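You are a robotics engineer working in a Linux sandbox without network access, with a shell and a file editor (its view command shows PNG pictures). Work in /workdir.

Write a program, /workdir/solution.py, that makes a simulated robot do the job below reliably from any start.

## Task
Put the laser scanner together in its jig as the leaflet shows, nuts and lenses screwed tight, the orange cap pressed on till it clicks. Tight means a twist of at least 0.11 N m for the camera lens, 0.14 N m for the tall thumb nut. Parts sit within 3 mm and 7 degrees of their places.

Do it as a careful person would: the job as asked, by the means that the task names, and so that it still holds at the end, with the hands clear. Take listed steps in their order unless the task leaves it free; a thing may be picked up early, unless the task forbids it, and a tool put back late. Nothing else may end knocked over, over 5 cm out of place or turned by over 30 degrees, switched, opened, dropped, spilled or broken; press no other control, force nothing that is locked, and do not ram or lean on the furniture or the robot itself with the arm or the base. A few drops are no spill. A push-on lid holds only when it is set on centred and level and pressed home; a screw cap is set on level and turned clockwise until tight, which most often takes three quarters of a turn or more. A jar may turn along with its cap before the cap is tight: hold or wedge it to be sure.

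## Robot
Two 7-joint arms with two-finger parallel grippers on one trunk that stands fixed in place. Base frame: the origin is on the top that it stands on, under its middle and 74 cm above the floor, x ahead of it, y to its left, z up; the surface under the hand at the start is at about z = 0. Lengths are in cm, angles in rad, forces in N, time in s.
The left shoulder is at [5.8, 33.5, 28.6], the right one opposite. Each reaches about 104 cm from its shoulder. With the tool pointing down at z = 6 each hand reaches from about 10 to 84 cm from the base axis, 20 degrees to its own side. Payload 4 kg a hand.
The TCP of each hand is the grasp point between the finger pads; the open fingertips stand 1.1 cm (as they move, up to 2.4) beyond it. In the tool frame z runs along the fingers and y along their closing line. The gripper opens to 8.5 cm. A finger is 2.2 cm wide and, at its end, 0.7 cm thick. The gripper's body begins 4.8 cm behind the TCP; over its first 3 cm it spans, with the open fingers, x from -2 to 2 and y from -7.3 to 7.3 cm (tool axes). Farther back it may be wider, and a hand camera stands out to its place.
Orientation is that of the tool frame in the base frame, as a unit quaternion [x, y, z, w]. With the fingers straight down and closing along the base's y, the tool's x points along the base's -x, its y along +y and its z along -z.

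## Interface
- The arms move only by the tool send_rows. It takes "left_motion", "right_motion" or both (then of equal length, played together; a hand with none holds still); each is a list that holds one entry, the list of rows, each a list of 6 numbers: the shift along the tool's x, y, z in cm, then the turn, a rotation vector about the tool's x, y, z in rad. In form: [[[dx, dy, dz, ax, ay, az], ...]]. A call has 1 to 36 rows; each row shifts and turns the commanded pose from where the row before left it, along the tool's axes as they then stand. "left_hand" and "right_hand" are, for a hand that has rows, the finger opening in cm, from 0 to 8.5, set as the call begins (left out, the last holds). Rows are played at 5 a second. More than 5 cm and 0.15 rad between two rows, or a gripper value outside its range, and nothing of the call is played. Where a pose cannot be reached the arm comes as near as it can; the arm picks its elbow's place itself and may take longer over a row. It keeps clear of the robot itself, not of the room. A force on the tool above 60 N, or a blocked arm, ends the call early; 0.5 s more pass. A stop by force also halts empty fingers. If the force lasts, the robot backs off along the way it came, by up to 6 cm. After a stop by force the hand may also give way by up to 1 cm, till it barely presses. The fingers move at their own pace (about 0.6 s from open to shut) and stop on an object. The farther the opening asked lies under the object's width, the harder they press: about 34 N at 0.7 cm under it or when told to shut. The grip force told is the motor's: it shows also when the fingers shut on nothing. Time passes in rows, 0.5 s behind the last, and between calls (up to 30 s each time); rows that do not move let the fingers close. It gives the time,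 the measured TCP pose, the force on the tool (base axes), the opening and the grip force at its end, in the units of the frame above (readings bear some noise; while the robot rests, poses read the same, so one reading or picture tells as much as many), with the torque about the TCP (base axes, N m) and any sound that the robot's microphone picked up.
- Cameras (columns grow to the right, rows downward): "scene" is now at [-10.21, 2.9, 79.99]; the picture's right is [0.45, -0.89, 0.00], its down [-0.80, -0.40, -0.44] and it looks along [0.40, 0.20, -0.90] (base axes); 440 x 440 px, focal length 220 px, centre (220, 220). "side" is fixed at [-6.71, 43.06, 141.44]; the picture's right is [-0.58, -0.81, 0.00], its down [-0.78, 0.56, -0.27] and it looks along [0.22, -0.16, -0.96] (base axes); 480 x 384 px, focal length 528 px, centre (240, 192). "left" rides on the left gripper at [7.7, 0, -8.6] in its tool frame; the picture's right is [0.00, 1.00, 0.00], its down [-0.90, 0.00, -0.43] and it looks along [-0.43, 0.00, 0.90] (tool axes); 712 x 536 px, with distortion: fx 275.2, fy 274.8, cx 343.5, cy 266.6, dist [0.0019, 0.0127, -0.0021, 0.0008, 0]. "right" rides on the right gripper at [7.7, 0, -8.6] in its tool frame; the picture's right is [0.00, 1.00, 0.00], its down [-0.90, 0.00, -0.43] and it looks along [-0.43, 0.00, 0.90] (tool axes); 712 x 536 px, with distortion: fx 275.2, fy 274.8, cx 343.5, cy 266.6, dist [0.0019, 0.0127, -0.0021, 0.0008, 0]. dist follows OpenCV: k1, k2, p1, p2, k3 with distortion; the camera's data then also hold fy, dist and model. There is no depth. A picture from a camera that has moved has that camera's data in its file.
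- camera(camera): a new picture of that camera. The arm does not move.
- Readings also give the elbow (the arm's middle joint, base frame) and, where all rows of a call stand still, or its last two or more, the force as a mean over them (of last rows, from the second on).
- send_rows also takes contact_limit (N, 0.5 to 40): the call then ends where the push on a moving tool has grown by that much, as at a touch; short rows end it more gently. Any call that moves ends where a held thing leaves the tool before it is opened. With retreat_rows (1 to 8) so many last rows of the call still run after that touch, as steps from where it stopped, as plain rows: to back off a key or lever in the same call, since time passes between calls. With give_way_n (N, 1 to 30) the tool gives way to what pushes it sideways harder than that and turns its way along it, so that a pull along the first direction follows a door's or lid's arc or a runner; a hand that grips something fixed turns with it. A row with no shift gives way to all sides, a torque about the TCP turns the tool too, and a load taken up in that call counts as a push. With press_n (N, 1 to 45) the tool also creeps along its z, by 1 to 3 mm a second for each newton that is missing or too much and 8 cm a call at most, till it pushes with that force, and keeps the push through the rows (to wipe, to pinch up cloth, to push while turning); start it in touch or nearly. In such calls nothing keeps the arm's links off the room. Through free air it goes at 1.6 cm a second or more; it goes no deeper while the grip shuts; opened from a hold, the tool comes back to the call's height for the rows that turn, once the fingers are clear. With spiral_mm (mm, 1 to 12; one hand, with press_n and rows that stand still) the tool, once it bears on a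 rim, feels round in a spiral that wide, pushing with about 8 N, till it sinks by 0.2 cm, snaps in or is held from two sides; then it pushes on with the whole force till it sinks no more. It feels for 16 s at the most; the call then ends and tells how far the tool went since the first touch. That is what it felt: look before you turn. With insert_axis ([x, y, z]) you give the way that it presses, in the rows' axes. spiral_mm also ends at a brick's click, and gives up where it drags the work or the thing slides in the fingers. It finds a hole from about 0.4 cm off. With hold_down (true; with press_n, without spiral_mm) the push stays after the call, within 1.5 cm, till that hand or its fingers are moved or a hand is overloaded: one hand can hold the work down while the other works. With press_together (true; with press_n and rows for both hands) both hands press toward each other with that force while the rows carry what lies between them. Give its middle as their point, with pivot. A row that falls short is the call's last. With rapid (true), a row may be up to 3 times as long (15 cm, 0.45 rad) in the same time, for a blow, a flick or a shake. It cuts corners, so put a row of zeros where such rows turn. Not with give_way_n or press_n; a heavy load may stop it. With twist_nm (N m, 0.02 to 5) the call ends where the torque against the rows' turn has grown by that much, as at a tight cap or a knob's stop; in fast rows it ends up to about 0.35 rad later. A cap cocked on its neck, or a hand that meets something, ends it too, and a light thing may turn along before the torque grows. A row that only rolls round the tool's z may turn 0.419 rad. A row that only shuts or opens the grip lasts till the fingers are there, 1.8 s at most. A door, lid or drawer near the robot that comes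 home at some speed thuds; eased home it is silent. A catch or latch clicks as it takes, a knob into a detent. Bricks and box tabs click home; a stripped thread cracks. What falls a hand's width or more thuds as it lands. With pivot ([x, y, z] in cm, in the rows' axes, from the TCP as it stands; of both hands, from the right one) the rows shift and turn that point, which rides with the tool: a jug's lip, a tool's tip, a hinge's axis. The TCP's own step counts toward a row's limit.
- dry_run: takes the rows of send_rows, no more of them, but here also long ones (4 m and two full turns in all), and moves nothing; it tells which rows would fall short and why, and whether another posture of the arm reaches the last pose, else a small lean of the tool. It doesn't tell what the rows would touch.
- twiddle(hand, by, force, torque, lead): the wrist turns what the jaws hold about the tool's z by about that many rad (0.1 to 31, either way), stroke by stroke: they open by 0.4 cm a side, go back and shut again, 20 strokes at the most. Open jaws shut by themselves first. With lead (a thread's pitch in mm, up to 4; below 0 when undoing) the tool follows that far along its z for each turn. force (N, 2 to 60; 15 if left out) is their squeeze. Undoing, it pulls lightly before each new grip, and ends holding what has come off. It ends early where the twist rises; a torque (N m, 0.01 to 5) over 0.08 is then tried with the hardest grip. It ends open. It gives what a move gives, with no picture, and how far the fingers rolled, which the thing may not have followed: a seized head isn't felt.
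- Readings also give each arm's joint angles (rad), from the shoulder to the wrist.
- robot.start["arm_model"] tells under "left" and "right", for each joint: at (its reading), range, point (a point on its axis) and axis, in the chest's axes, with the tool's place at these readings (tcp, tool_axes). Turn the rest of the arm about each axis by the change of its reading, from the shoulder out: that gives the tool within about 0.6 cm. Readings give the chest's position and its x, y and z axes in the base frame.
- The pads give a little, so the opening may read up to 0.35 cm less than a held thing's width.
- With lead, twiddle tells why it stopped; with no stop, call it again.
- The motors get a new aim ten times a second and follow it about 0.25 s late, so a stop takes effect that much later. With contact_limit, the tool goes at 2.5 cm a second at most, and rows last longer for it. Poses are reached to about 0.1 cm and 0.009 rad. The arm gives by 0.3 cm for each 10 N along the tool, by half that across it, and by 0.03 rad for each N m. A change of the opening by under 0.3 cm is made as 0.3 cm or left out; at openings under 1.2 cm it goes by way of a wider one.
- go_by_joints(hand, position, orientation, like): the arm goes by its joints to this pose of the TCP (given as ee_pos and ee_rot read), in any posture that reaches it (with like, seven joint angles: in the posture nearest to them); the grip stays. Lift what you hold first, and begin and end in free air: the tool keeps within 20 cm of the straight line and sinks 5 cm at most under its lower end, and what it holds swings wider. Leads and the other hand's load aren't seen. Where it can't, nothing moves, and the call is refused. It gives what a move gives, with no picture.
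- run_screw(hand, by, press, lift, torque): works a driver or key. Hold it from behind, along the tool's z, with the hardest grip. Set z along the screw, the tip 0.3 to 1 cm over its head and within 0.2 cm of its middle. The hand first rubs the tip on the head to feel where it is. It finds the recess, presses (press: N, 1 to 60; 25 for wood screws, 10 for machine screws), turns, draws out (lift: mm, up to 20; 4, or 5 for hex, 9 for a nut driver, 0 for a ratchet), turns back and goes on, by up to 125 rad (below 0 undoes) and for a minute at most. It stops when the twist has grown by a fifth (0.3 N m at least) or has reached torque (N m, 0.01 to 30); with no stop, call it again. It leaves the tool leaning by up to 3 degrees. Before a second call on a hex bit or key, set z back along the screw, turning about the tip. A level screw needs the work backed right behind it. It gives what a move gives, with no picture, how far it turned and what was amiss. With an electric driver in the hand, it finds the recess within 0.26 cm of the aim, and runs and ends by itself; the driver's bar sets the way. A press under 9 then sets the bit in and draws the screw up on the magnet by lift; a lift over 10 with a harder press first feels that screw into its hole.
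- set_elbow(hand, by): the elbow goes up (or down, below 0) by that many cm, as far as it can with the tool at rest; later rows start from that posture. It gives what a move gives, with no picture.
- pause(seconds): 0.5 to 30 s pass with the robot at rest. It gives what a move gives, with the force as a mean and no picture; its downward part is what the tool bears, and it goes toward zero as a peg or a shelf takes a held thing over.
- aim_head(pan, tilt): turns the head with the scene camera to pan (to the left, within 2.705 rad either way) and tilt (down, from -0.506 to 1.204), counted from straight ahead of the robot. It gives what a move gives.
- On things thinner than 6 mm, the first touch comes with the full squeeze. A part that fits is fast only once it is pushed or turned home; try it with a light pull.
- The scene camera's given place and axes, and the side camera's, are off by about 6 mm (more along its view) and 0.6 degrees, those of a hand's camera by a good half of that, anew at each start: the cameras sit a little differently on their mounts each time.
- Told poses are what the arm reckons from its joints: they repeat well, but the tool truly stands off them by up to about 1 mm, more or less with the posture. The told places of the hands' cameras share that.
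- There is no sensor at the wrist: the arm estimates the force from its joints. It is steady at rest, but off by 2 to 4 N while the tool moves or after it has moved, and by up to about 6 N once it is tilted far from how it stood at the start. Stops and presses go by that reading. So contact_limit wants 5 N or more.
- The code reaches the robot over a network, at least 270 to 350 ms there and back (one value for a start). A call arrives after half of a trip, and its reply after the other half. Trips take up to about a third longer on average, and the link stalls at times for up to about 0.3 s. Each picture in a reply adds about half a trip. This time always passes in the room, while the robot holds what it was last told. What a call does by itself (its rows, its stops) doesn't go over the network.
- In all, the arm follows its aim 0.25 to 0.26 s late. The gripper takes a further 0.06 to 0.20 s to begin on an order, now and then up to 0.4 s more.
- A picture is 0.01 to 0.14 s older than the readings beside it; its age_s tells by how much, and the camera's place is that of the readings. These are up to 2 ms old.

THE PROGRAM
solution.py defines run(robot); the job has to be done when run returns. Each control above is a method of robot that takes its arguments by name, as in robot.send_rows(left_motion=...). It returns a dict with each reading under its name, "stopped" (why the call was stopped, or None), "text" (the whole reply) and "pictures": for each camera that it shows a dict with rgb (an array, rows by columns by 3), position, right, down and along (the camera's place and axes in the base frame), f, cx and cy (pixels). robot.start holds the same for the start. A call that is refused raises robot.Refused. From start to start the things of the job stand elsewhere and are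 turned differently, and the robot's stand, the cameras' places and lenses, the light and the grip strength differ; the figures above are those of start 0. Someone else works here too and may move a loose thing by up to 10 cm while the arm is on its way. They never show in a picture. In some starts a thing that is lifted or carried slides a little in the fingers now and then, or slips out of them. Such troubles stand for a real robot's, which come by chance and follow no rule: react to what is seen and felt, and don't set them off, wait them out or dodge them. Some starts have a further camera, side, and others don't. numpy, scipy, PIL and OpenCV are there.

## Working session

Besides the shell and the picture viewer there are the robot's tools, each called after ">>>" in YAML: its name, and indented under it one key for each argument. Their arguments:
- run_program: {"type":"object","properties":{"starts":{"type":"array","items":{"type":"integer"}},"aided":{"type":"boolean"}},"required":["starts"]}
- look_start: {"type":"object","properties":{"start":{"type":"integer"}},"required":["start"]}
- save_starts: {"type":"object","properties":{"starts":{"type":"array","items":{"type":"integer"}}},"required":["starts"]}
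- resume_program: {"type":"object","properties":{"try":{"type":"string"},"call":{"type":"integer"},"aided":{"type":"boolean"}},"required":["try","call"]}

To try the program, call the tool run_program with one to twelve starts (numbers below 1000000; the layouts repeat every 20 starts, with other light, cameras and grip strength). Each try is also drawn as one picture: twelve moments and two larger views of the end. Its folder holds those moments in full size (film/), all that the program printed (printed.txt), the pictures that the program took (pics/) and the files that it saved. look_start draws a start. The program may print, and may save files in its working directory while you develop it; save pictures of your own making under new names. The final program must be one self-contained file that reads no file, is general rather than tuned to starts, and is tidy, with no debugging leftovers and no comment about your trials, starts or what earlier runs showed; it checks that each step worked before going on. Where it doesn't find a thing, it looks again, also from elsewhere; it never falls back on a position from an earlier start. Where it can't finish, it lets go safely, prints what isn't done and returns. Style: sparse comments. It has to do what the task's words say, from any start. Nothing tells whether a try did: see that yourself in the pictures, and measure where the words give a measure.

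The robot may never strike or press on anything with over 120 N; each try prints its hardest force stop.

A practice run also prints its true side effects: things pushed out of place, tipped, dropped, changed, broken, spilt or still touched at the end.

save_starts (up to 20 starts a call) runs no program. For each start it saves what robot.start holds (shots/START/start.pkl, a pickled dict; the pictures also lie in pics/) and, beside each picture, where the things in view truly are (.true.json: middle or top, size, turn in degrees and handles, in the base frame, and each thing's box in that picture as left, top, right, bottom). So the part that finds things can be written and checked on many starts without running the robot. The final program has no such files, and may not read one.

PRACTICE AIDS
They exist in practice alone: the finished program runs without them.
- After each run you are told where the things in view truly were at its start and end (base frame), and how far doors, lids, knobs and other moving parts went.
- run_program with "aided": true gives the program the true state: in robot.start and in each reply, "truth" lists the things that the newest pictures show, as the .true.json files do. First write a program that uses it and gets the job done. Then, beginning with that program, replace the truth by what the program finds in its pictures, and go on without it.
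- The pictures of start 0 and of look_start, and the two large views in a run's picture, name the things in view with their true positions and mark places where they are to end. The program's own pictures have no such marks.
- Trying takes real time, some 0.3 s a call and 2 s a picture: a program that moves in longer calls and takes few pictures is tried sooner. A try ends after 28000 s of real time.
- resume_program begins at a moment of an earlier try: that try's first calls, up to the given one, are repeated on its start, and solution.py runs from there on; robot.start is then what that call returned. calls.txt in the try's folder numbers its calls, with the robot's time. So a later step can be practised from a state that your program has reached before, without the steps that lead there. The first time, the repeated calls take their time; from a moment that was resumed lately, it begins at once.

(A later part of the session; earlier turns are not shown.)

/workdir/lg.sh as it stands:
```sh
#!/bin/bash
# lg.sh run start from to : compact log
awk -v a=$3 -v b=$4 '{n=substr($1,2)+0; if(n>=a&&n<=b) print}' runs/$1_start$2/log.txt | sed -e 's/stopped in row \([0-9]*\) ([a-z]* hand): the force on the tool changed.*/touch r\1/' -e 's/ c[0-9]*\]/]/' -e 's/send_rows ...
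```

```bash
cd /workdir; cat src/h_job.py
```

```text
# ---------------------------------------------------------------- the job

# In the leaflet's order. Places are in the shell's frame from its underside; entry is how far a part goes in.
Step = namedtuple("Step", "name x y foot entry host")
STEPS = [
    Step("shell", 0, 0, 0, 0.9, "jig"), Step("card", 0, CARD_Y, 0.35, 0.9, "shell"), Step("battery", 0, BATTERY_Y, 0.35, 0.9, "shell"),
    Step("laser", 0, 0, 0.4, 1.0, "shell"), *[Step("camera", CAMERA_X * a, 0, 0.4, 0.95, "shell") for a in BOTH],
    Step("cover", 0, 0, 1.4, 2.0, "shell"), *[Step("nut", STUD_X * a, 0, 3.6, 1.4, "shell") for a in BOTH],
    *[Step("ring", CAMERA_X * a, 0, 3.6, 1.0, "camera") for a in BOTH], Step("cap", 0, 0, 3.7, 0.9, "laser"),
    *[Step("lens", CAMERA_X * a, 0, 3.9, 0.7, "camera") for a in BOTH]]
UNDERSIDE = 1.5
SEARCH_ORDER = [("shell", "cover"), ("card", "battery"), ("laser", "ring", "cap"), ("lens", "camera", "nut")]
CLOSE_EYES = [(2, -9, 18), (2, 9, 18), (12, 0, 17)]
SNUG = np.array([0.12, 0.12, 0.04, 0.015, 0.015, 0.02])
GRIPPED = np.array([0.08, 0.04, 0.06, 0.005, 0.025, 0.005])
FINE = (0.2, 0.08)


def within(place, radius):
    return lambda places: norm((places - place)[:, :2]) < radius


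def is_seated(thing, part):
    distance, angle = part.kind.gap(thing.T, part.T)
    return distance < 0.3 and angle < 0.12


class Job(Planner):
    """Things of merit 0 are only supposed to be where they are: they have fallen, or been let go and not yet checked."""

    def __init__(self, robot):
        super().__init__([Arm(robot, side) for side in SIDES])
        self.robot, self.setbacks = robot, 0

    # ---- getting about

    def travel(self, arm, stance, opening=None):
        if not self.other(arm).is_parked:
            self.park(self.other(arm))
        arm.is_parked, arm.aim = False, stance.tool
        self.fly(arm, stance, opening)

    def fly(self, arm, stance, opening=None):
        if opening is not None and abs(arm.width - opening) > 0.25:
            arm.set_jaws(opening)
        above, *swings = self.route(arm, stance)
        if gap(above.tool, arm.pose)[0] > 0.1:
            arm.move(above.tool)
        for tool, q in swings:
            arm.swing(q, tool)
        if gap(arm.pose, stance.tool)[0] > 0.1:
            arm.move(stance.tool)

    def park(self, arm):
        self.fly(arm, arm.parking)
        arm.is_parked = True

    def backed(self, arm, stance, motion):
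        """The stance after a straight move from it."""
        tool = shift(*motion) @ stance.tool
        return Stance(tool, follow(arm.side, stance.q, line(stance.tool, tool))[-1])

    # ---- looking

    def view(self, picture, arm=None):
        view = View(picture) if arm is None else View(picture, arm.mount, arm.width)
        hide_rod(view, MAST * [[1], [0.8]], 6)
        for each in self.arms:
            each.hide(view, each is arm)
        return view

    def picture(self, arm, masked=True):
        view = self.view(self.robot.camera(camera=arm.side)["pictures"][arm.side], arm)
        arm.correct(view.carrier)
        return self.room.mask(view) if masked else view

    def look(self, aim, eyes, arm=None, yaw=None, masked=True):
        """Pictures of the aim from these places around it, by this arm if it can."""
        options = []
        for each in sorted(self.arms, key=lambda each: (each is not arm, each.is_parked)):
            cost, stances = self.vantage(each, aim, eyes, yaw)
            options.append((cost + 1.5 * len(options), len(options), each, stances))
            if cost < 2.5:
                break
        cost, _, arm, stances = min(options)
        views = []
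        for stance in stances if np.isfinite(cost) else ():
            self.travel(arm, stance, 8.5)
            views.append(self.picture(arm, masked))
        return views

    def look_closely(self, aim, arm):
        """After a setback, from another side."""
        return self.look(aim, CLOSE_EYES, arm, RNG.uniform(-PI, PI) if self.setbacks else None)

    def sweep(self, masked=True, again=False):
        """Pictures from along the table, each half by its own arm."""
        room, views = self.room, []
        ys = np.linspace(room.right + 18, room.left - 16, 9) + again * RNG.uniform(-4, 4)
        for arm in sorted(self.arms, key=lambda arm: arm.is_parked):
            sign = SIDES[arm.side]
            for i, y in enumerate(sorted((y for y in ys if (y - 12) * sign > 0), key=lambda y: -y * sign)):
                x = (room.far - 8) / 2 + (RNG.uniform(-12, 12) if again else 7 * (-1) ** i)
                yaw = RNG.uniform(PI / 2, 3 * PI / 2) if again else PI + sign * PI / 2
                try:
                    views += self.look(np.array([x, y, 0]), [(6, 0, 30)], arm, yaw, masked)
                except Setback:
                    continue
        return views

    def on_table(self, places):
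        return (places[:, 0] > 2) & (places[:, 1] > self.room.right + 3) & (self.room.distance(places) > 0)

    def missing(self):
        return [step.name for step in STEPS[sum(part.merit > 0 for part in self.placed):]]

    def lacks(self, name):
        return self.missing().count(name) > sum(thing.kind.name == name for thing in self.loose)

    def recognise(self, views, groups, names, hints=()):
        for group in groups:
            wanted = [name for name in names if name in group]
            for _ in range(2):
                found = find(wanted, views, self.things(), self.on_table, hints)
                for thing in found:
                    (self.loose if thing.kind.leans else self.fixed).append(thing)
                    wanted.remove(thing.kind.name)
                if not found:
                    break

    def survey(self):
        """Find all loose things anew. Those that don't show are taken to be where they were."""
        hints, views = self.loose, self.sweep(again=True)
        self.loose = []
        self.recognise(views, SEARCH_ORDER, self.missing(), hints)
        for hint in hints:
            if self.lacks(hint.kind.name) and not any(overlap(hint, thing) for thing in self.loose):
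                self.loose.append(hint)

    def prepare(self):
        """Learn the room, calibrate the hand cameras on the jig, and find all things."""
        views = [self.view(self.robot.start["pictures"]["scene"])]
        for pan in (-0.35, 0.55):
            self.robot.aim_head(pan=pan, tilt=1.0)
            views.append(self.view(self.robot.camera(camera="scene")["pictures"]["scene"]))
        self.furnish(views)
        for tries in range(4):
            with contextlib.suppress(Setback):
                for arm in sorted(self.arms, key=lambda arm: norm(arm.parking.q - arm.q)):
                    self.park(arm)
                survey = self.sweep(masked=False, again=tries > 0)
                self.furnish(views + survey)
                survey += self.find_jig(list(map(self.room.mask, survey)))
                break
        else:
            raise Defeat("the jig is not to be found")
        boards = ("optics board", "casing board")
        self.recognise(survey, [SEARCH_ORDER[0], boards, *SEARCH_ORDER[1:]], [*boards, *self.missing()])

    def furnish(self, views):
        self.room = Room(views)
        for arm in self.arms:
            arm.parking = self.parking(arm)

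    def find_jig(self, survey):
        """Find the jig and calibrate the hand cameras on it. Returns the further views taken for that."""
        for jig in find(["jig"], survey, [], self.on_table):
            views = []
            for arm in sorted(self.arms, key=lambda arm: arm.is_parked):
                x, y, _ = shoulder(arm.side) - jig.place
                for turned in (-1.6, 0, 1.6):
                    views += self.look(jig.place, [(7, 0, 24)], arm, np.arctan2(y, x) + turned * SIDES[arm.side])
            close = [view for view in survey + views if norm(view.camera[:3, 3] - jig.place) < 42]
            calibrate(jig, close, [arm.mount for arm in self.arms])
            jig.T = min(jig.T @ turn("z", [0, PI]), key=lambda T: colour_at(apply(T, NOTCH), "yellow", close))
            borne, length = refine([jig], close, (), SNUG, FINE)[1]
            if borne > max(0.3 * length, 400):
                self.fixed.append(jig)
                return views
        for arm in self.arms:
            arm.mount[:] = MOUNT
        raise Setback("the jig can't be made out")

    def inspect(self, views, place, radius, names):
        """Find anew the loose things around a place, and those named."""
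        near = [thing for thing in self.loose if within(place, radius)(thing.place[None])[0]]
        self.loose = [thing for thing in self.loose if thing not in near]
        names = [thing.kind.name for thing in near] + [name for name in names if all(thing.kind.name != name for thing in near)]
        found = find(names, views, self.things(), within(place, radius + 1), near, 0.25)
        self.loose += found
        return found

    def locate(self, name, seat):
        """A loose thing of this name, seen from close by. One that has gone astray comes first."""
        nearby = []
        for _ in range(6):
            guesses = nearby or [thing for thing in self.loose if thing.kind.name == name]
            if guesses:
                guess = max(guesses, key=lambda thing: (not thing.merit, norm(thing.place - seat[:3, 3]) < 8, thing.merit))
                move = self.plan(guess, seat) if guess.merit else None
                views = self.look_closely(guess.place, move and move.arm)
                if guess.merit:
                    rivals = [rival for rival in SEARCH_ORDER[-1] if name in SEARCH_ORDER[-1] and rival in self.missing()]
                    found = [thing for thing in self.inspect(views, guess.place, 4.0, rivals) if thing.kind.name == name]
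                    if found:
                        return self.righted(min(found, key=lambda thing: norm(thing.place - guess.place)))
                else:
                    self.loose.remove(guess)
                nearby = find([name], views, self.things(), within(guess.place, 18))
                self.loose += nearby
            else:
                self.survey()
            if self.lacks(name) and not nearby:
                jig, side = self.fixed[0], RNG.choice(BOTH) * RNG.uniform(1.2, 1.9)
                views = self.look((jig.place + seat[:3, 3]) / 2, CLOSE_EYES, yaw=yaw_of(jig.T) + side)
                thing = self.sight(Thing(KINDS[name], seat), views, within(jig.place, 14))
                if thing.merit > 0.27:
                    self.loose.append(thing)
                    return self.righted(thing)
        raise Setback(f"no {name} is to be found")

    def sight(self, part, views, allowed):
        """The best fit of a part in its seat, over it, or elsewhere on the work, where colours tell little."""
        self.align(views, [part])
        known = self.things(part)
        judge, sigma = Judge(part.kind, views, known, 0.3), SNUG * [1, 1, 2, 2, 2, 1]
        fits = [judge.fit(raised(part.T, height), sigma, FINE) for height in (0, 0.35, 0.7)]
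        for thing in find([part.kind.name], views, known, allowed, contest=0.3) if fits[0].merit < 0.33 else ():
            fits.append(judge.fit(thing.T, sigma, FINE))
            fits[-1].merit *= 0.6 if min(separation(thing, other) for other in known) < -0.25 else 1
        return max(fits, key=lambda thing: thing.merit * (1.1 if is_seated(thing, part) else 1))

    def righted(self, thing):
        """Lift a thing out of its ground. If its top and bottom look alike, it stands upright or has toppled off its board."""
        top = 50 * UP + sum(thing.place - board.place for board in self.fixed if board.kind.name == "casing board")
        sunk = -Relief(self.fixed).over(apply(thing.T, thing.kind.hull), -0.4).min()
        thing.T = raised(max(thing.T @ thing.kind.alikes, key=lambda T: round(T[:3, 2] @ top, 3)), np.clip(sunk, 0, 0.3))
        return thing

    def align(self, views, others=()):
        """Fit the jig and what is in it to the views. Returns by how much it seems too high."""
        body = [self.fixed[0], *self.placed]
        motion, (borne, length) = refine([thing for thing in body if thing.merit], views, others,
                                         np.array([0.2, 0.2, 0.1, 1e-4, 1e-4, 0.01]), (0.3, 0.12, 0.07))
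        if borne < 0.2 * length:
            raise Setback("the jig can't be made out")
        for thing in body:
            thing.T = raised(motion, -motion[2, 3]) @ thing.T
        return motion[2, 3]

    def seat(self, step):
        """Where a part belongs, going by what it goes on or in."""
        frame = (self.placed or self.fixed)[0].T
        seat = flat(*frame[:2, 3], UNDERSIDE, yaw_of(frame)) @ shift(step.x, step.y, step.foot + SHAPES[step.name].height / 2)
        for host in self.placed[1:]:
            if host.kind.name == step.host and norm((host.T - seat)[:2, 3]) < 1:
                seat[:2, 3] = (seat + host.T)[:2, 3] / 2
        return seat

    # ---- handling

    def pick(self, thing, move):
        arm, grip, kind = move.arm, move.grip, thing.kind
        self.travel(arm, self.backed(arm, move.pick, -STANDOFF * move.pick.tool[:3, 2]), min(grip.width + move.play, 8.5))
        motion, (borne, length) = refine([thing], [self.picture(arm)], self.things(thing), SNUG, FINE)
        if borne < max(0.37 - 0.04 * self.setbacks, 0.2) * length:
            raise Setback(f"the {kind.name} is no longer there")
        goal = motion @ move.pick.tool
        arm.move(goal @ shift(z=-4))
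        for _ in range(2):
            if arm.move(goal, 0.5, touch=8) or gap(arm.pose, goal)[0] < 0.3:
                break
        else:
            arm.move(goal @ shift(z=-STANDOFF))
            raise Setback(f"something is in the way of the {kind.name}")
        if np.ptp(apply(thing.T, kind.hull)[:, 2]) < 0.5:
            arm.press(8)
            arm.press(8, **{arm.side + "_hand": 0.0})
        else:
            arm.set_jaws(0)
        if not -0.45 < arm.width - grip.width < min(0.3 + 0.1 * self.setbacks, 0.6):
            self.let_go(arm, grip.width + move.play)
            raise Setback(f"the fingers missed the {kind.name}")
        self.loose.remove(thing)
        arm.held, arm.grip = Thing(kind, inv(arm.pose) @ goal @ inv(move.hold)), grip
        arm.move(raised(arm.pose, 1.8), 0.6)

    def let_go(self, arm, opening):
        arm.held = None
        arm.set_jaws(opening)
        arm.move(arm.pose @ shift(z=-STANDOFF), 1.5)

    def lower(self, arm, target, entry):
        """Come down on the target till it is felt there, or twice at one height."""
        arm.move(raised(target, entry + 0.3), 1.0, touch=10)
        height = np.inf
        for _ in range(4):
            arrived = arm.move(raised(target, -0.5), 0.16, touch=5)
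            before, height = height, (arm.pose - target)[2, 3]
            if arrived or height < 0.25 or before - height < 0.15:
                break

    def set_down(self, arm, stance):
        self.travel(arm, self.backed(arm, stance, [0, 0, 4]))
        self.lower(arm, stance.tool, 1.2)
        self.loose.append(Thing(arm.held.kind, FLAT.rested(arm.held.kind, (stance.tool @ arm.held.T)[None])[0]))
        self.let_go(arm, arm.grip.width + 1.4)

    def put_aside(self, arm):
        """Set what is held down in the open, as near upright as it goes, or else as it hangs."""
        relief, faces = Relief(self.things()), sorted((face for face, _, _ in arm.grip.rests), key=tilt_of)
        for face in *faces, *FLAT.rested(arm.held.kind, (DOWN @ arm.held.T)[None]):
            _, stance = self.spot(arm, arm.grip, inv(arm.held.T), face, arm.pose[:3, 3], relief, [arm])
            if stance:
                return self.set_down(arm, stance)
        raise Setback(f"there is no place for the {arm.held.kind.name}")

    def sight_held(self, arm, view, doubt):
        """Find how the part sits between the pads. Tells whether, beyond that doubt, it has slid."""
        tool, taken, tips = arm.pose, arm.held.T, shift(z=fingertip(arm.grip.width) - 0.5)
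        judge = Judge(arm.held.kind, [view])
        firm = judge.fit(tool @ taken, GRIPPED, FINE, tool[:3, :3])
        sunk, pitch = grid([0, 0.35, 0.7, 1.1], [-0.25, -0.12, 0, 0.12, 0.25])
        slid = max((judge.fit(T, GRIPPED * [1, 1, 2, 1, 2, 1], FINE, tool[:3, :3])
                    for T in raised(tool, -sunk) @ tips @ turn("y", pitch) @ inv(tips) @ taken), key=lambda thing: thing.merit)
        distance, angle = gap(slid.T, firm.T)
        has_slid = slid.merit > (1 + doubt) * firm.merit + 0.03 and (distance > 0.25 or angle > 0.07)
        arm.held.T = inv(tool) @ (slid if has_slid else firm).T
        return has_slid

    def hover(self, arm, step):
        """Bring the held part over its seat. Returns the turn in which it is to go in."""
        grip, hold = arm.grip, arm.held.T
        turns = grip.turns[grip.turns[:, 2, 2] > 0]
        (cost, stances), = self.reaches([arm], grip, inv(hold)[None], self.seat(step) @ turns, grip.width + RELEASE,
                                        Relief(self.things()))
        askew = tilt_of(DOWN @ hold) > 0.08 or norm(hold[:2, 3]) > 0.25
        if not np.isfinite(cost).any() or step.name in THREADS and askew:
            raise Setback(f"the {step.name} can't be put in as it is held")
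        number = cost.argmin()
        self.travel(arm, self.backed(arm, Stance(stances.tool[0, number], stances.q[0, number]), [0, 0, step.entry + 3]))
        return turns[number]

    def insert(self, arm, step):
        """Put the held part in its seat, or on the start of its thread.

        If it stays too high but is twice caught from both sides, it has slid unseen and is in all the same.
        """
        stop = THREADS[step.name].length if step.name in THREADS else 0
        turned, arm.heard, caught = self.hover(arm, step), "", 0
        for tries in range(5):
            arm.move(raised(self.seat(step) @ turned @ inv(arm.held.T), step.entry + 1.3), 1.0)
            view = self.picture(arm)
            if self.sight_held(arm, view, 0.1 if tries else 0.35):
                turned = self.hover(arm, step)
                continue
            arm.correct(raised(arm.pose, -self.align([view], [Thing(arm.held.kind, arm.pose @ arm.held.T)])))
            start = raised(self.seat(step) @ turned @ inv(arm.held.T), stop)
            self.lower(arm, start, step.entry - stop)
            for options in {}, {"spiral_mm": 4}:
                arm.press(13 if step.name == "cap" else 8, **options)
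                caught += "two sides" in arm.stopped
                if (arm.pose - start)[2, 3] < min(0.35, (step.entry - stop) / 2 + 0.03) or "snap" in arm.heard or caught > 1:
                    return
            arm.move(raised(arm.pose, 1.5), 0.5)
        raise Setback(f"the {step.name} won't go in")

    def screw(self, arm, step):
        """Turn the part down its thread till it has twice stopped at the torque; if that goes amiss, off again."""
        thread, kind, axis = THREADS[step.name], arm.held.kind, arm.pose @ arm.held.T
        lowest = self.seat(step)[2, 3] - kind.shape.height / 2 + thread.tips + 0.1 + fingertip(arm.grip.width)
        arm.held, whole, turned, stops = None, 2 * PI * thread.length / thread.pitch, 0.0, 0

        def centre():
            height = lowest + thread.length * np.clip(1 - turned / whole, 0, 1)
            arm.move(flat(*axis[:2, 3], height, yaw_of(arm.pose) + PI) @ DOWN, 0.5, touch=10)

        while turned < 1.5 * whole + 8:
            rolled = arm.twiddle(13 if turned else 3, thread.torque, thread.pitch)
            stopped = "torque asked" in arm.stopped or "too hard" in arm.stopped
            turned, stops = turned + max(rolled, 0.5), stops + stopped
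            if "nothing" in arm.stopped or stopped and stops > 1 and (rolled < 0.8 or turned > 0.8 * whole):
                if stopped and turned > 0.5 * whole:
                    return
                break
            centre()
        turned = min(turned, whole)
        for _ in range(8):
            if turned > -PI and "nothing" not in arm.stopped:
                centre()
                turned -= arm.twiddle(-min(turned + 2 * PI, 13), 1.0, thread.pitch)
        is_off = turned <= -PI or "nothing" in arm.stopped
        self.loose.append(Thing(kind, self.seat(step), 0))
        self.let_go(arm, arm.grip.width + RELEASE)
        raise Setback(f"the {step.name} doesn't draw tight") if is_off else Defeat(f"the {step.name} is jammed on its thread")

    def click(self, arm, cap):
        """Push on the cap's top with shut fingers. Tells whether it has clicked."""
        for force in (18, 28):
            if "snap" not in arm.heard:
                arm.set_jaws(0)
                self.lower(arm, pose(arm.pose[:3, :3], cap.place + (cap.kind.shape.height / 2 + fingertip(0)) * UP), 1.0)
                arm.press(force)
                arm.move(raised(arm.pose, 5))
        return "snap" in arm.heard

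    def review(self, arm, part):
        """Tell whether the part is seen in its place, and note where the parts that take others have settled."""
        views = self.look_closely(part.place, arm)
        best = self.sight(part, views, within(part.place, 3))
        if best.merit < 0.2 or not is_seated(best, part):
            return False
        for thing in self.placed:
            if thing is part or thing.kind.name in ("shell", "camera", "laser"):
                thing.T = refine([thing], views, self.things(thing), SNUG * [1, 1, 0.1, 0.01, 0.01, 0.5], FINE)[0] @ thing.T
        return True

    # ---- the steps

    def carry(self, step):
        """Take the step's part to its seat, or a stage nearer."""
        thing = self.locate(step.name, self.seat(step))
        move = self.plan(thing, self.seat(step))
        if move is None:
            thing, move = self.clearing(thing)
        arm = move.arm
        self.pick(thing, move)
        if move.outcome:
            return self.set_down(arm, move.outcome)
        self.insert(arm, step)
        if step.name in THREADS:
            self.screw(arm, step)
        self.placed.append(Thing(thing.kind, self.seat(step), float(step.name in THREADS)))
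        self.let_go(arm, arm.grip.width + RELEASE)

    def advance(self):
        arm = min(self.arms, key=lambda arm: arm.is_parked)
        if arm.held:
            self.put_aside(arm)
        elif self.placed and not self.placed[-1].merit:
            part = self.placed[-1]
            part.merit = float(self.click(arm, part) if part.kind.name == "cap" else self.review(arm, part))
            if not part.merit:
                self.loose.append(self.placed.pop())
                raise Setback(f"the {part.kind.name} is not in its place")
        else:
            self.carry(STEPS[len(self.placed)])

    def recover(self, setback):
        """Note where it went wrong and what has fallen. After every third setback, search the whole table for the part."""
        print(f"Setback: {setback}.")
        self.setbacks += 1
        if self.setbacks % 3 == 0 and self.missing():
            self.loose = [thing for thing in self.loose if thing.kind.name != self.missing()[0] or not thing.merit]
        for arm in self.arms:
            arm.failed += [] if arm.is_parked else [arm.aim]
            if arm.held and isinstance(setback, Slip):
                self.loose.append(Thing(arm.held.kind, pose(p=arm.pose[:3, 3] * [1, 1, 0] + UP), 0))
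                arm.held = None

    def assemble(self):
        for left in range(len(self.missing()), 0, -1):
            self.setbacks, trouble = 0, "it won't be brought into a hold that serves"
            for arm in self.arms:
                arm.failed.clear()
            for _ in range(24):
                try:
                    self.advance()
                except Setback as setback:
                    self.recover(setback)
                    trouble = setback
                if len(self.missing()) < left:
                    break
            else:
                raise Defeat(trouble)

    def retire(self, arm):
        """Set down what is held, if need be right below, and clear the way."""
        if arm.held:
            with contextlib.suppress(Setback):
                self.put_aside(arm)
        with contextlib.suppress(Setback):
            if arm.held:
                arm.move(raised(arm.pose, -arm.pose[2, 3]), 0.5, touch=8)
                self.let_go(arm, arm.grip.width + RELEASE)
            if arm.parking and not arm.is_parked:
                self.park(arm)


def run(robot):
    job = Job(robot)
    try:
        job.prepare()
        job.assemble()
    except Defeat as defeat:
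        print(f"Not done: {', '.join(job.missing())}; {defeat}.")
    for arm in job.arms:
        job.retire(arm)
```

```bash
cd /workdir; ./lg.sh 021 122 505 625 200; cat dev_hook.py
```

```text
[506 t1115] find [nut, lens] pics [124, 125, 126]
[506 t1115] 0.48 nut [24.29 -4.34 1.94] tilt 0 | true tilt 0 err [-0.01 -0.04 -0.06]
[506 t1115] plan right w2.2 play 1.4 cost 2.1 lean 0 hold [0. -0. 2.62] seat
[506 t1115] pick
[507 t1119] . right {right_hand: 3.6} p [21.35 -1.25 10.26] F [-2.4 0.8 1.2] w 3.55 g 0.1 
[509 t1124] fit pick 0.59 pics [127] moved [-0. 0.01 -0.02] 0.5deg nut [24.29 -4.33 1.93] tilt 1 | true tilt 0 err [-0.01 -0.03 -0.07]
[510 t1126] . right {contact_limit: 20} p [24.34 -4.41 8.51] F [-3.3 2. 1.8] w 3.55 g 0.1 
[511 t1128] . right {contact_limit: 8} p [24.34 -4.38 4.48] F [-3.5 3.1 1.3] w 3.55 g 0.1 
[512 t1130] . right {right_hand: 0.0} p [24.34 -4.35 4.52] F [-4.3 2.8 1.1] w 2.21 g 24.6 
[513 t1132] insert
[515 t1136] CHAOS drop nut way [26.59 16.35 8.69]
[516 t1137] . right {right_hand: 3.2} p [26.65 16.34 11.32] F [-4.2 4.1 0.7] w 3.17 g 0.0 
[517 t1139] . pause right {seconds: 1} p [26.65 16.34 11.31] F [-4.2 4.2 0.7] w 3.17 g 0.0 
[517 t1139] !!! SETBACK Slip the nut slipped out @ [assemble, advance, carry, insert, hover, travel, fly, _swing, _drop]
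[517 t1139] === attempt nut 7
[518 t1141] . right {right_hand: 8.5} p [26.66 16.34 11.31] F [-4.1 4.2 0.7] w 8.52 g 0.0 
[524 t1154] find [nut] pics [128, 129, 130]
[524 t1154] 0.46 nut [26.59 16.44 1.07] tilt 4 | true tilt 0 err [-0.01 0.04 -0.13]
[524 t1154] plan right w2.2 play 1.4 cost 2.2 lean 4 hold [0. -0. 2.75] seat
[530 t1163] find [nut, lens] pics [131, 132, 133]
[530 t1163] 0.47 nut [26.61 16.42 1.06] tilt 4 | true tilt 0 err [0.01 0.02 -0.14]
[530 t1163] plan right w2.2 play 1.4 cost 2.2 lean 4 hold [0. -0. 2.75] seat
[530 t1163] pick
[531 t1167] . right {right_hand: 3.6} p [26.6 12.18 9.4 ] F [-3. 1.6 0.7] w 3.6 g 0.0 
[533 t1177] fit pick 0.66 pics [134] moved [-0.04 0.02 -0. ] 0.5deg nut [26.57 16.43 1.18] tilt 3 | true tilt 0 err [-0.03 0.03 -0.02]
[534 t1179] . right {contact_limit: 20} p [26.57 16.01 7.84] F [-2.1 3.1 2.7] w 3.6 g 0.1 
[535 t1182] . right {contact_limit: 8} p [26.58 16.22 3.78] F [-2.7 3.5 1. ] w 3.6 g 0.1 
[536 t1183] . right {right_hand: 0.0} p [26.58 16.21 3.81] F [-2.7 3.2 1.3] w 2.21 g 24.6 
[537 t1185] insert
[540 t1189] . right {contact_limit: 20} p [24.95 23.38 11.62] F [-2.1 4. 0.5] w 2.21 g 24.9 
[541 t1189] held moved [-0.02 -0.01 0.02] [0. -3. 0.] nut [24.91 23.35 8.94] tilt 3 | true tilt 3 err [0.01 -0.05 -0.06]
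[541 t1189] align dz -0.02 moved [0.12 0.04] jig [28.09 23.5 1.21] tilt 0 | true tilt 0 err [-0.01 0. 0.01] dyaw -0.5
[542 t1192] . right {contact_limit: 10} p [25.12 23.24 10.73] F [-2.9 2.9 1.2] w 2.21 g 24.7 
[543 t1194] . right {contact_limit: 5} p [25.09 23.27 9.54] F [-4. 3.2 3.4] w 2.21 g 25.4 STOP touch r10
[543 t1194] lower stopped -0.07 above
[544 t1196] . right {press_n: 8} p [25.1 23.28 9.54] F [-4.7 1.4 8.5] w 2.21 g 25.0 
[544 t1196] screw
[545 t1206] . twiddle right {by: 3, force: 15, torque: 0.26, lead: 1.0} p [25.11 23.31 9.2 ] F [-4.1 1.4 1.2] w 3.31 g 0.0 fingers rolled: 3.002 | strokes: 2
[546 t1207] . right {contact_limit: 10} p [25.05 23.35 9.37] F [-2.4 1.3 0.7] w 3.29 g 0.1 
[547 t1264] . twiddle right {by: 13, force: 15, torque: 0.26, lead: 1.0} p [25.11 23.38 9.3 ] F [-5.2 3.3 0.2] w 3.31 g 0.1 fingers rolled: 13.003 | strokes: 5
[548 t1265] . right {contact_limit: 10} p [25.08 23.37 9.13] F [-4. 2.7 1.7] w 3.31 g 0.2 
[549 t1332] . twiddle right {by: 13, force: 15, torque: 0.26, lead: 1.0} p [25.06 23.33 9.12] F [-2.4 2.5 -0.2] w 3.31 g 0.1 fingers rolled: 13.003 | strokes: 6
[550 t1333] . right {contact_limit: 10} p [25.13 23.38 8.88] F [-3.2 1.5 0.4] w 3.31 g 0.0 
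[551 t1396] . twiddle right {by: 13, force: 15, torque: 0.26, lead: 1.0} p [24.99 23.49 8.81] F [-3.4 2.6 -0.9] w 3.4 g 0.1 fingers rolled: 12.217 | strokes: 7
[552 t1397] . right {contact_limit: 10} p [25.15 23.45 8.78] F [-2.6 2.8 -0.5] w 3.4 g 0.0 
[553 t1464] . twiddle right {by: 13, force: 15, torque: 0.26, lead: 1.0} p [25.04 23.47 8.83] F [-3. 2.4 0.8] w 3.31 g 0.1 fingers rolled: 12.566 | strokes: 6
[554 t1465] . right {contact_limit: 10} p [25.08 23.37 8.75] F [-3.4 3.4 1.8] w 3.29 g 0.1 
[555 t1550] . twiddle right {by: 13, force: 15, torque: 0.26, lead: 1.0} p [25.06 23.38 8.63] F [-4.5 1.6 -0.1] w 3.4 g 0.1 fingers rolled: 12.584 | strokes: 7
[556 t1551] . right {contact_limit: 10} p [25.06 23.39 8.74] F [-3.4 0.8 0.5] w 3.4 g 0.2 
[557 t1594] . twiddle right {by: 13, force: 15, torque: 0.26, lead: 1.0} p [25.11 23.35 8.69] F [-3.7 3.9 -0.1] w 3.29 g 0.0 STOP the twist at the wrist rose to the torque asked for fingers rolled: 5.
[558 t1595] . right {contact_limit: 10} p [25.04 23.43 8.79] F [-3.8 3.9 -0.1] w 3.29 g 0.1 
[559 t1656] . twiddle right {by: 13, force: 15, torque: 0.26, lead: 1.0} p [24.98 23.44 8.79] F [-2.9 2.6 1.6] w 3.36 g 0.0 fingers rolled: 9.879 | strokes: 5
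[560 t1657] . right {contact_limit: 10} p [25.05 23.32 8.66] F [-0.7 3. 2.3] w 3.36 g 0.1 
[561 t1658] . right {contact_limit: 10} p [25.05 23.34 8.69] F [-0.8 3. 2.4] w 3.36 g 0.0 
[562 t1718] . twiddle right {by: -13, force: 15, torque: 1.0, lead: -1.0} p [25.05 23.37 8.92] F [-3.6 2.7 0. ] w 3.31 g 0.0 fingers rolled: -13.003 | strokes: 5
[563 t1719] . right {contact_limit: 10} p [25.13 23.43 8.94] F [-4.6 2.6 -0.5] w 3.29 g 0.0 
[564 t1788] . twiddle right {by: -13, force: 15, torque: 1.0, lead: -1.0} p [25.11 23.37 9.04] F [-3.9 1. 1.2] w 3.4 g 0.0 fingers rolled: -13.003 | strokes: 5
[565 t1789] . right {contact_limit: 10} p [25.11 23.38 9.13] F [-3.2 2.2 1.7] w 3.36 g 0.0 
[566 t1857] . twiddle right {by: -13, force: 15, torque: 1.0, lead: -1.0} p [25.07 23.38 9.35] F [-3.3 1.9 1.1] w 3.29 g 0.1 fingers rolled: -13.003 | strokes: 5
[567 t1858] . right {contact_limit: 10} p [25.07 23.4 9.36] F [-2.2 0.2 0.5] w 3.24 g 0.0 
[568 t1924] . twiddle right {by: -11.25648245743669, force: 15, torque: 1.0, lead: -1.0} p [24.99 23.37 9.58] F [-2.2 2.4 0.8] w 3.24 g 0.1 fingers rolled: -11.257 | strokes: 5
[569 t1925] . right {right_hand: 3.0} p [24.99 23.37 9.58] F [-2.2 2.4 0.7] w 2.95 g 0.0 
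[570 t1927] !!! SETBACK Setback the nut doesnt draw tight @ [assemble, advance, carry, screw]
[570 t1927] === attempt nut 7
[571 t1929] . right {right_hand: 8.5} p [24.97 23.32 15.58] F [-3.7 1.7 1. ] w 8.52 g 0.1 
[577 t1945] find [nut] pics [136, 137, 138]
[583 t1956] align dz -0.04 moved [-0.08 -0.02] jig [28.01 23.49 1.21] tilt 0 | true tilt 0 err [-0.09 -0.01 0.01] dyaw -0.4
[583 t1956] fit sight 0.18 pics [139, 140, 141] moved [-0.03 -0.05 -0.05] 0.7deg nut [24.98 23.34 6.2 ] tilt 1 | true tilt 0 err [-0.02 -0.06 -0.4 ]
[583 t1956] fit sight 0.46 pics [139, 140, 141] moved [-0.09 -0.05 -0.05] 1.7deg nut [24.91 23.33 6.55] tilt 2 | true tilt 0 err [-0.09 -0.07 -0.05]
[583 t1956] fit sight 0.41 pics [139, 140, 141] moved [-0.08 -0.03 -0.35] 1.9deg nut [24.92 23.36 6.6 ] tilt 2 | true tilt 0 err [-0.08 -0.04 -0. ]
[583 t1956] find [nut] pics [139, 140, 141]
[583 t1956] 0.48 nut [24.91 23.32 6.54] tilt 2 | true tilt 0 err [-0.09 -0.08 -0.06]
[583 t1956] fit sight 0.47 pics [139, 140, 141] moved [0.01 0.01 0.01] 0.2deg nut [24.91 23.33 6.55] tilt 2 | true tilt 0 err [-0.09 -0.07 -0.05]
[583 t1956] sight 0.47 nut [24.91 23.33 6.55] tilt 2 | true tilt 0 err [-0.09 -0.07 -0.05]
[583 t1956] plan right w2.2 play 1.4 cost 1.9 lean 2 hold [0. -0. 2.62] seat
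[583 t1956] pick
[584 t1963] . right {right_hand: 3.6} p [30.59 26.46 11.7 ] F [-3.2 0.1 0.5] w 3.64 g 0.0 
[586 t1965] fit pick 0.74 pics [142] moved [0.02 0.02 -0. ] 0.1deg nut [24.93 23.35 6.55] tilt 2 | true tilt 0 err [-0.07 -0.05 -0.05]
[587 t1967] . right {contact_limit: 20} p [25.04 23.46 13.1 ] F [-2. 2. 0.5] w 3.64 g 0.1 
[588 t1970] . right {contact_limit: 8} p [25.05 23.4 9.18] F [-3.3 2.7 2.6] w 3.64 g 0.1 
[589 t1971] . right {right_hand: 0.0} p [25.04 23.4 9.18] F [-3.2 2.6 3. ] w 2.16 g 24.9 
[590 t1973] insert
[593 t1977] . right {contact_limit: 20} p [24.99 23.28 11.48] F [-1.6 0.2 -4.6] w 2.11 g 24.7 
[594 t1977] held moved [0.11 -0.01 0.05] [0. -4. 0.] nut [25.01 23.36 8.89] tilt 4 | true tilt 6 err [0.11 0.06 0.09]
[594 t1977] align dz 0.01 moved [0.06 0.01] jig [28.07 23.5 1.21] tilt 0 | true tilt 0 err [-0.03 -0. 0.01] dyaw -0.4
[595 t1979] . right {contact_limit: 10} p [24.84 23.19 10.67] F [-3.1 2.2 -2. ] w 2.11 g 24.1 
[596 t1981] . right {contact_limit: 5} p [24.84 23.2 10.22] F [-4.7 2.4 -0.5] w 2.11 g 25.1 STOP touch r6
[597 t1983] . right {contact_limit: 5} p [24.84 23.2 10.22] F [-4.6 2.4 -0.5] w 2.11 g 24.6 STOP touch r3
[597 t1983] lower stopped 0.68 above
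[598 t1985] . right {press_n: 8} p [24.87 23.24 10.2 ] F [-6.2 0.7 4.3] w 2.11 g 24.6 
[599 t1992] . right {press_n: 8, spiral_mm: 4} p [23.96 23.55 10.19] F [-3.2 -0.5 5.6] w 2.11 g 24.1 the right tool went since the first touch: [-0.92, 0.27, -0.03]
[601 t1994] . right {contact_limit: 20} p [23.87 23.56 11.69] F [-3.9 3.1 -3.6] w 2.11 g 25.1 
[603 t1996] held SLID moved [-0.12 -0.01 0.02] [0. -9. 0.] nut [24.79 23.28 8.9 ] tilt 8 | true tilt 6 err [0.09 -0.02 0.1 ]
[603 t1996] !!! SETBACK Setback the nut cant be put in as it is held @ [assemble, advance, carry, insert, hover]
[603 t1996] put_aside
[603 t1996] set_down
[606 t2002] . right {contact_limit: 20} p [28.89 10.84 8.76] F [-7.2 -1.6 13.8] w 2.11 g 24.7 
[607 t2003] . right {contact_limit: 20} p [29.03 10.92 7.88] F [-6.8 1.8 16. ] w 2.11 g 24.6 
[608 t2004] . right {contact_limit: 10} p [29.01 10.88 7.54] F [-5.6 1.1 -0.1] w 2.08 g 24.7 STOP touch r2
[609 t2006] . right {contact_limit: 5} p [29.01 10.89 7.54] F [-5.4 2.3 -0.5] w 2.08 g 25.5 STOP touch r4
[610 t2008] . right {contact_limit: 5} p [29. 10.88 7.54] F [-5.4 2.7 -0.4] w 2.08 g 25.0 STOP touch r3
[610 t2008] lower stopped 3.78 above
[611 t2009] . right {right_hand: 3.6} p [29.02 10.9 7.59] F [-5.1 3. 2.4] w 3.6 g 0.1 
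[612 t2011] === attempt nut 7
[612 t2011] plan right w2.2 play 1.4 cost 2.0 lean 0 hold [0. -0. 2.62] seat
[613 t2013] . right {right_hand: 8.5} p [28.19 9.82 13.41] F [-3.2 2.1 1.4] w 8.47 g 0.1 
[619 t2026] find [nut, lens] pics [145, 146, 147]
[619 t2026] find [nut] pics [145, 146, 147]
[625 t2044] align dz -0.01 moved [-0.01 -0.03] jig [28.07 23.47 1.21] tilt 0 | true tilt 0 err [-0.03 -0.03 0.01] dyaw -0.4
[625 t2044] fit sight 0.01 pics [148, 149, 150] moved [0.01 -0.04 0.01] 0.1deg nut [24.99 23.34 6.26] tilt 0 | true tilt 12 err [-3.31 11.84 -0.04]
[625 t2044] fit sight 0.02 pics [148, 149, 150] moved [-0.18 0.07 0.07] 0.4deg nut [24.8 23.45 6.67] tilt 0 | true tilt 12 err [-3.5 11.95 0.37]
[625 t2044] fit sight 0.02 pics [148, 149, 150] moved [0.04 -0.07 -0. ] 0.4deg nut [25.02 23.31 6.95] tilt 0 | true tilt 12 err [-3.28 11.81 0.65]
[625 t2044] find [nut] pics [148, 149, 150]
[625 t2044] sight 0.02 nut [24.8 23.45 6.67] tilt 0 | true tilt 12 err [-3.5 11.95 0.37]
[625 t2044] survey


# ================= dev hook =================
import os, pickle, time, traceback
np.set_printoptions(precision=2, suppress=True, linewidth=200)
_NAMES={'assembly jig':'jig','back shell':'shell','flat battery':'battery','circuit card':'card','front cover':'cover','laser module':'laser','camera module':'camera','lamp ring':'ring','camera lens':'lens','tall thumb nut':'nut','laser window cap':'cap','optics parts board':'optics board','casing parts board':'casing board','laser scanner leaflet':'leaflet'}
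class _D: f=None; t=0; n=0; pic=-1; truth={}; ev=None; job=None; depth=0; now={}; armed=None; dropped=set(); fake=False; tstamp={}
def _log(*a): print(f'[{_D.n} t{_D.t:.0f} c{time.process_time():.0f}]'+'  '*_D.depth,*a,file=_D.f,flush=True)
def _tp(name,t): return flat(*t['centre'],np.radians(t['yaw']))@(shift(0.7) if name=='shell' else np.eye(4))
def _vs(name,T):
    ts=_D.truth.get(name)
    s=f'{name} {T[:3,3]} tilt {np.degrees(tilt_of(T)):.0f}'
    if not ts: return s
    t=min(ts,key=lambda t:norm(_tp(name,t)[:3,3]-T[:3,3])); P=_tp(name,t); k=KINDS[name]
    y='' if not k.spin else f' dyaw {np.degrees(wrap((yaw_of(T)-yaw_of(P))*k.spin)/k.spin):.1f}'
    return s+f' | true tilt {t["tilt"]} err {(T-P)[:3,3]}{y}'
class _Proxy:
    def __init__(s,r): s.r=r; s.start=r.start; s.Refused=r.Refused
    def __getattr__(s,name):
        def f(**k):
            _D.n+=1
            try: r=getattr(s.r,name)(**k)
            except s.r.Refused as e: _log('REFUSED',name,e); raise
            _D.t=r.get('time_s',_D.t)
            if r.get('truth') is not None and name=='camera':
                new={}
                for t in r['truth']: new.setdefault(_NAMES.get(t['name'],t['name']),[]).append(t)
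                _D.now=new
                for n,ts in new.items():
                    old=[o for o in _D.truth.get(n,[]) if all(norm(np.array(o['centre'])-t['centre'])>1 for t in ts)]
                    _D.truth[n]=(ts+old)[:2 if n in('camera','nut','ring','lens') else 1]
            if name=='camera':
                _D.pic+=1
                for p in r['pictures'].values(): p['no']=_D.pic
            else:
                h=k.get('hand') or ('left' if 'left_motion' in k else 'right')
                extra=[l for l in r['text'].split('\n') if not l.startswith(('left_','right_','time_s','chest','head','joints allow','truth')) and 'joints allow' not in l]
                F=np.array(r[h+'_contact_force'])
                opts={a:b for a,b in k.items() if a not in('hand','position','orientation','like','left_motion','right_motion')}
                if r['stopped'] or opts or norm(F)>7 or any('heard' in l or 'reach' in l for l in extra):
                    _log('.',name,h,opts,'p',np.array(r[h+'_ee_pos']),'F',F.round(1),'w',r[h+'_width'],'g',r[h+'_gripper_force'],'STOP '+str(r['stopped']) if r['stopped'] else '',' | '.join(extra)[:330])
            return r
        return f
def _light(v): return dict(no=v.no,carrier=v.carrier,mount=v.mount.copy(),clear=np.packbits(v.clear>0),shape=v.clear.shape)
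def _things(L): return [(t.kind.name,t.T.copy(),t.merit) for t in L]
def _event(what,views,**k):
    j=_D.job
    pickle.dump(dict(what=what,n=_D.n,views=[_light(v) for v in views],fixed=_things(j.fixed),placed=_things(j.placed),loose=_things(j.loose),truth=dict(_D.truth),now=getattr(_D,'now',{}),**k),_D.ev); _D.ev.flush()
_vi=View.__init__
def _view_init(s,picture,*a,**k): _vi(s,picture,*a,**k); s.no=picture.get('no',-1)
View.__init__=_view_init
_find=find
def find(names,views,known,allowed,hints=(),least=0.2,contest=1.0):
    r=_find(names,views,known,allowed,hints,least,contest)
    if not names: return r
    _event('find',views,names=list(names),contest=contest,known=_things(known),hints=_things(hints),result=_things(r))
    _log('find',names,'pics',[v.no for v in views] if len(views)<5 else len(views))
    for t in r: _log(f'   {t.merit:.2f}',_vs(t.kind.name,t.T))
    return r
def _wrap(cls,name,before=None,after=None):
    f=getattr(cls,name)
    def g(s,*a,**k):
        if before: before(s,*a,**k)
        _D.depth+=1
        try: r=f(s,*a,**k)
        finally: _D.depth-=1
        if after: after(s,r,*a,**k)
        return r
    setattr(cls,name,g)
def _snap(j,step):
    _log('=== attempt',step.name,len(j.placed))
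    st=dict(fixed=_things(j.fixed),placed=_things(j.placed),loose=_things(j.loose),room=j.room.__dict__,pic=_D.pic,
            arms=[dict(mount=a.mount,pose=a.pose,bias=a.bias,is_parked=a.is_parked,q=a.q) for a in j.arms])
    pickle.dump(st,open(f'state{_D.n}.pkl','wb'))
def _mv(m):
    if m is None: return None
    return f'{m.arm.side} w{m.grip.width} play {m.play} cost {m.cost:.1f} lean {np.degrees(PI-tilt_of(m.pick.tool)):.0f} hold {inv(m.hold)[:3,3]} '+('seat' if m.outcome is None else f'table {m.outcome.tool[:3,3]} lean {np.degrees(PI-tilt_of(m.outcome.tool)):.0f}')
_wrap(Job,'carry',_snap)
_wrap(Job,'plan',after=lambda j,r,t,s:_log('plan',_mv(r)))
_wrap(Job,'furnish',after=lambda j,r,v:_log('room',j.room.far,j.room.right,j.room.left,j.room.leaflet,_D.truth.get('leaflet',[{}])[0].get('centre')))
_wrap(Job,'prepare',after=lambda j,r:[_log('jig',_vs('jig',j.fixed[0].T))]+[_log('mount',(a.mount-MOUNT)[:3,3],np.degrees(rotvec(a.mount@inv(MOUNT)))) for a in j.arms])
_wrap(Job,'recover',lambda j,e:_log('!!! SETBACK',type(e).__name__,e,'@',traceback.extract_tb(e.__traceback__)[1:][-3:] and [f.name for f in traceback.extract_tb(e.__traceback__) if f.name!='g']))
_wrap(Job,'align',lambda j,v,*a:(_event('align',v),setattr(_D,'old',j.fixed[0].T.copy())),lambda j,r,*a:_log(f'align dz {r:.2f} moved',(j.fixed[0].T-_D.old)[:2,3],_vs('jig',j.fixed[0].T)))
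_wrap(Job,'sight_held',lambda j,a,v,*x:(_event('held',[v],tool=a.pose,held=_things([a.held]),width=a.grip.width),setattr(_D,'oldh',a.held.T.copy())),
      lambda j,r,a,*x:_log('held','SLID' if r else '','moved',(a.held.T-_D.oldh)[:3,3],np.degrees(rotvec(a.held.T@inv(_D.oldh))).round(0),_vs(a.held.kind.name,a.pose@a.held.T)))
_wrap(Job,'lower',after=lambda j,r,a,t,*x,**k:_log(f'lower stopped {(a.pose-t)[2,3]:.2f} above'))
_wrap(Job,'sight',after=lambda j,r,*x:_log(f'sight {r.merit:.2f}',_vs(r.kind.name,r.T)))
_wrap(Job,'clearing',after=lambda j,r,*x:_log('clearing',r[0].kind.name,_mv(r[1])))
_wrap(Job,'review',after=lambda j,r,a,p:_log('verdict',r,'' if r==any(norm((_tp(p.kind.name,t)-p.T)[:3,3])<0.45 for t in _D.now.get(p.kind.name,[])) or not _D.now else '!!! REVIEW WRONG'))
for _n in ('pick','insert','set_down','screw','click','survey','put_aside'): _wrap(Job,_n,lambda j,*a,_n=_n,**k:_log(_n))
_refine=refine
def refine(things,views,others=(),*a,**k):
    r=_refine(things,views,others,*a,**k)
    if traceback.extract_stack(limit=2)[0].name=='find_jig': _log('jig support',r[1])
    if traceback.extract_stack(limit=2)[0].name=='pick':
        T=things[0].T; n=things[0].kind.name; U=r[0]@T
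        _event('fit pick',views,T=T,name=n,known=_things(others)); _log(f'fit pick {r[1][0]/r[1][1]:.2f} pics',[v.no for v in views],'moved',(U-T)[:3,3],f'{np.degrees(KINDS[n].gap(U,T)[1]):.1f}deg',_vs(n,U))
    return r
_fit=Judge.fit
def _jfit(s,T,*a,**k):
    r=_fit(s,T,*a,**k)
    caller=traceback.extract_stack(limit=2)[0].name
    if caller=='<listcomp>': caller=traceback.extract_stack(limit=3)[0].name
    if caller in('pick','sight'):
        _event('fit '+caller,s.views,T=T,name=s.kind.name,known=_things(s.known)); _log(f'fit {caller} {r.merit:.2f} pics',[v.no for v in s.views],'moved',(r.T-T)[:3,3],f'{np.degrees(s.kind.gap(r.T,T)[1]):.1f}deg',_vs(s.kind.name,r.T))
    return r
Judge.fit=_jfit
_ji=Job.__init__
def _jinit(s,*a): _ji(s,*a); _D.job=s
Job.__init__=_jinit
CAP=6
_START=int(os.getcwd().rsplit('start',1)[1]) if 'start' in os.getcwd() else 0
CHAOS=100<=_START<1000
_rec=Job.recover
def _recover(j,e):
    _rec(j,e)
    if j.setbacks>=CAP: raise Defeat('DEV CAP '+str(e))
Job.recover=_recover
_sv=Job.survey
def _survey(j):
    _D.tstamp['s']=_D.tstamp.get('s',0)+1
    if _D.tstamp['s']>6: raise Defeat('DEV too many surveys')
    _sv(j)
Job.survey=_survey
if CHAOS:
    _cr=np.random.default_rng(_START)
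    def _drop(a):
        _log('CHAOS drop',a.held.kind.name,_D.armed,(a.pose@a.held.T)[:3,3]); _D.armed=None
        h,a.held=a.held,None; a.set_jaws(min(a.grip.width+1.0,8.5)); a.robot.pause(seconds=1); a.held=h
        raise Slip(f'the {h.kind.name} slipped out')
    def _arm_chaos(j,r,thing,move):
        k=len(j.placed)
        if k not in _D.dropped and move.outcome is None:
            _D.dropped.add(k)
            if _cr.random()<(0.9 if thing.kind.name=='card' else 0.4): _D.armed=str(_cr.choice(['lift','early','way','hover'],p=[0.15,0.45,0.3,0.1]))
            if _START>=200: _D.armed=str(_cr.choice(['hover','near','way'],p=[0.4,0.5,0.1])) if _cr.random()<0.35 else None
        if _D.armed=='lift': _drop(move.arm)
    _wrap(Job,'pick',after=_arm_chaos)
    _sw=Arm.swing
    def _swing(a,q,T,*x):
        if a.held and _D.armed in('early','way'):
            q=a.q+(q-a.q)*(_cr.uniform(0.03,0.3) if _D.armed=='early' else _cr.uniform(0.3,0.95)); _sw(a,q,forward(a.side,q)[7]); _drop(a)
        _sw(a,q,T,*x)
    Arm.swing=_swing
    def _hovered(j,r,a,s):
        if _D.armed=='near':
            w=_cr.uniform(0,2*PI); d=_cr.uniform(0.2,3.5); a.move(shift(d*np.cos(w),d*np.sin(w),2)@a.pose)
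        if _D.armed: _drop(a)
    _wrap(Job,'hover',after=_hovered)
    _tw=Arm.twiddle
    def _twiddle(a,by,*x):
        if by<0: _D.fake=True
        if _START%4==0 and not _D.fake and a.grip.kind.name==('lens' if _START%8 else 'nut') and by>3:
            _tw(a,0.7,*x); a.stopped='fake torque asked'; return 0.7
        return _tw(a,by,*x)
    Arm.twiddle=_twiddle
RESUME=None
_run=run
def run(robot):
    _D.f=open('log.txt','w'); _D.ev=open('events.pkl','wb')
    if 'left_ee_pos' not in robot.start: robot.start=robot.pause(seconds=0.5)
    if RESUME:
        st=pickle.load(open(RESUME,'rb'))
        def prep(j):
            for k in('fixed','placed','loose'): setattr(j,k,[Thing(KINDS[n],T,m) for n,T,m in st[k]])
            j.room=Room.__new__(Room); j.room.__dict__.update(st['room'])
            for a,d in zip(j.arms,st['arms']): a.mount[:]=d['mount']; a.is_parked=d['is_parked']; a.parking=j.parking(a)
        Job.prepare=prep
    try: _run(_Proxy(robot))
    except BaseException: _log(traceback.format_exc()); raise
    finally:
        import resource
        _log('END placed',len(_D.job.placed),'rss',resource.getrusage(resource.RUSAGE_SELF).ru_maxrss//1024)
```

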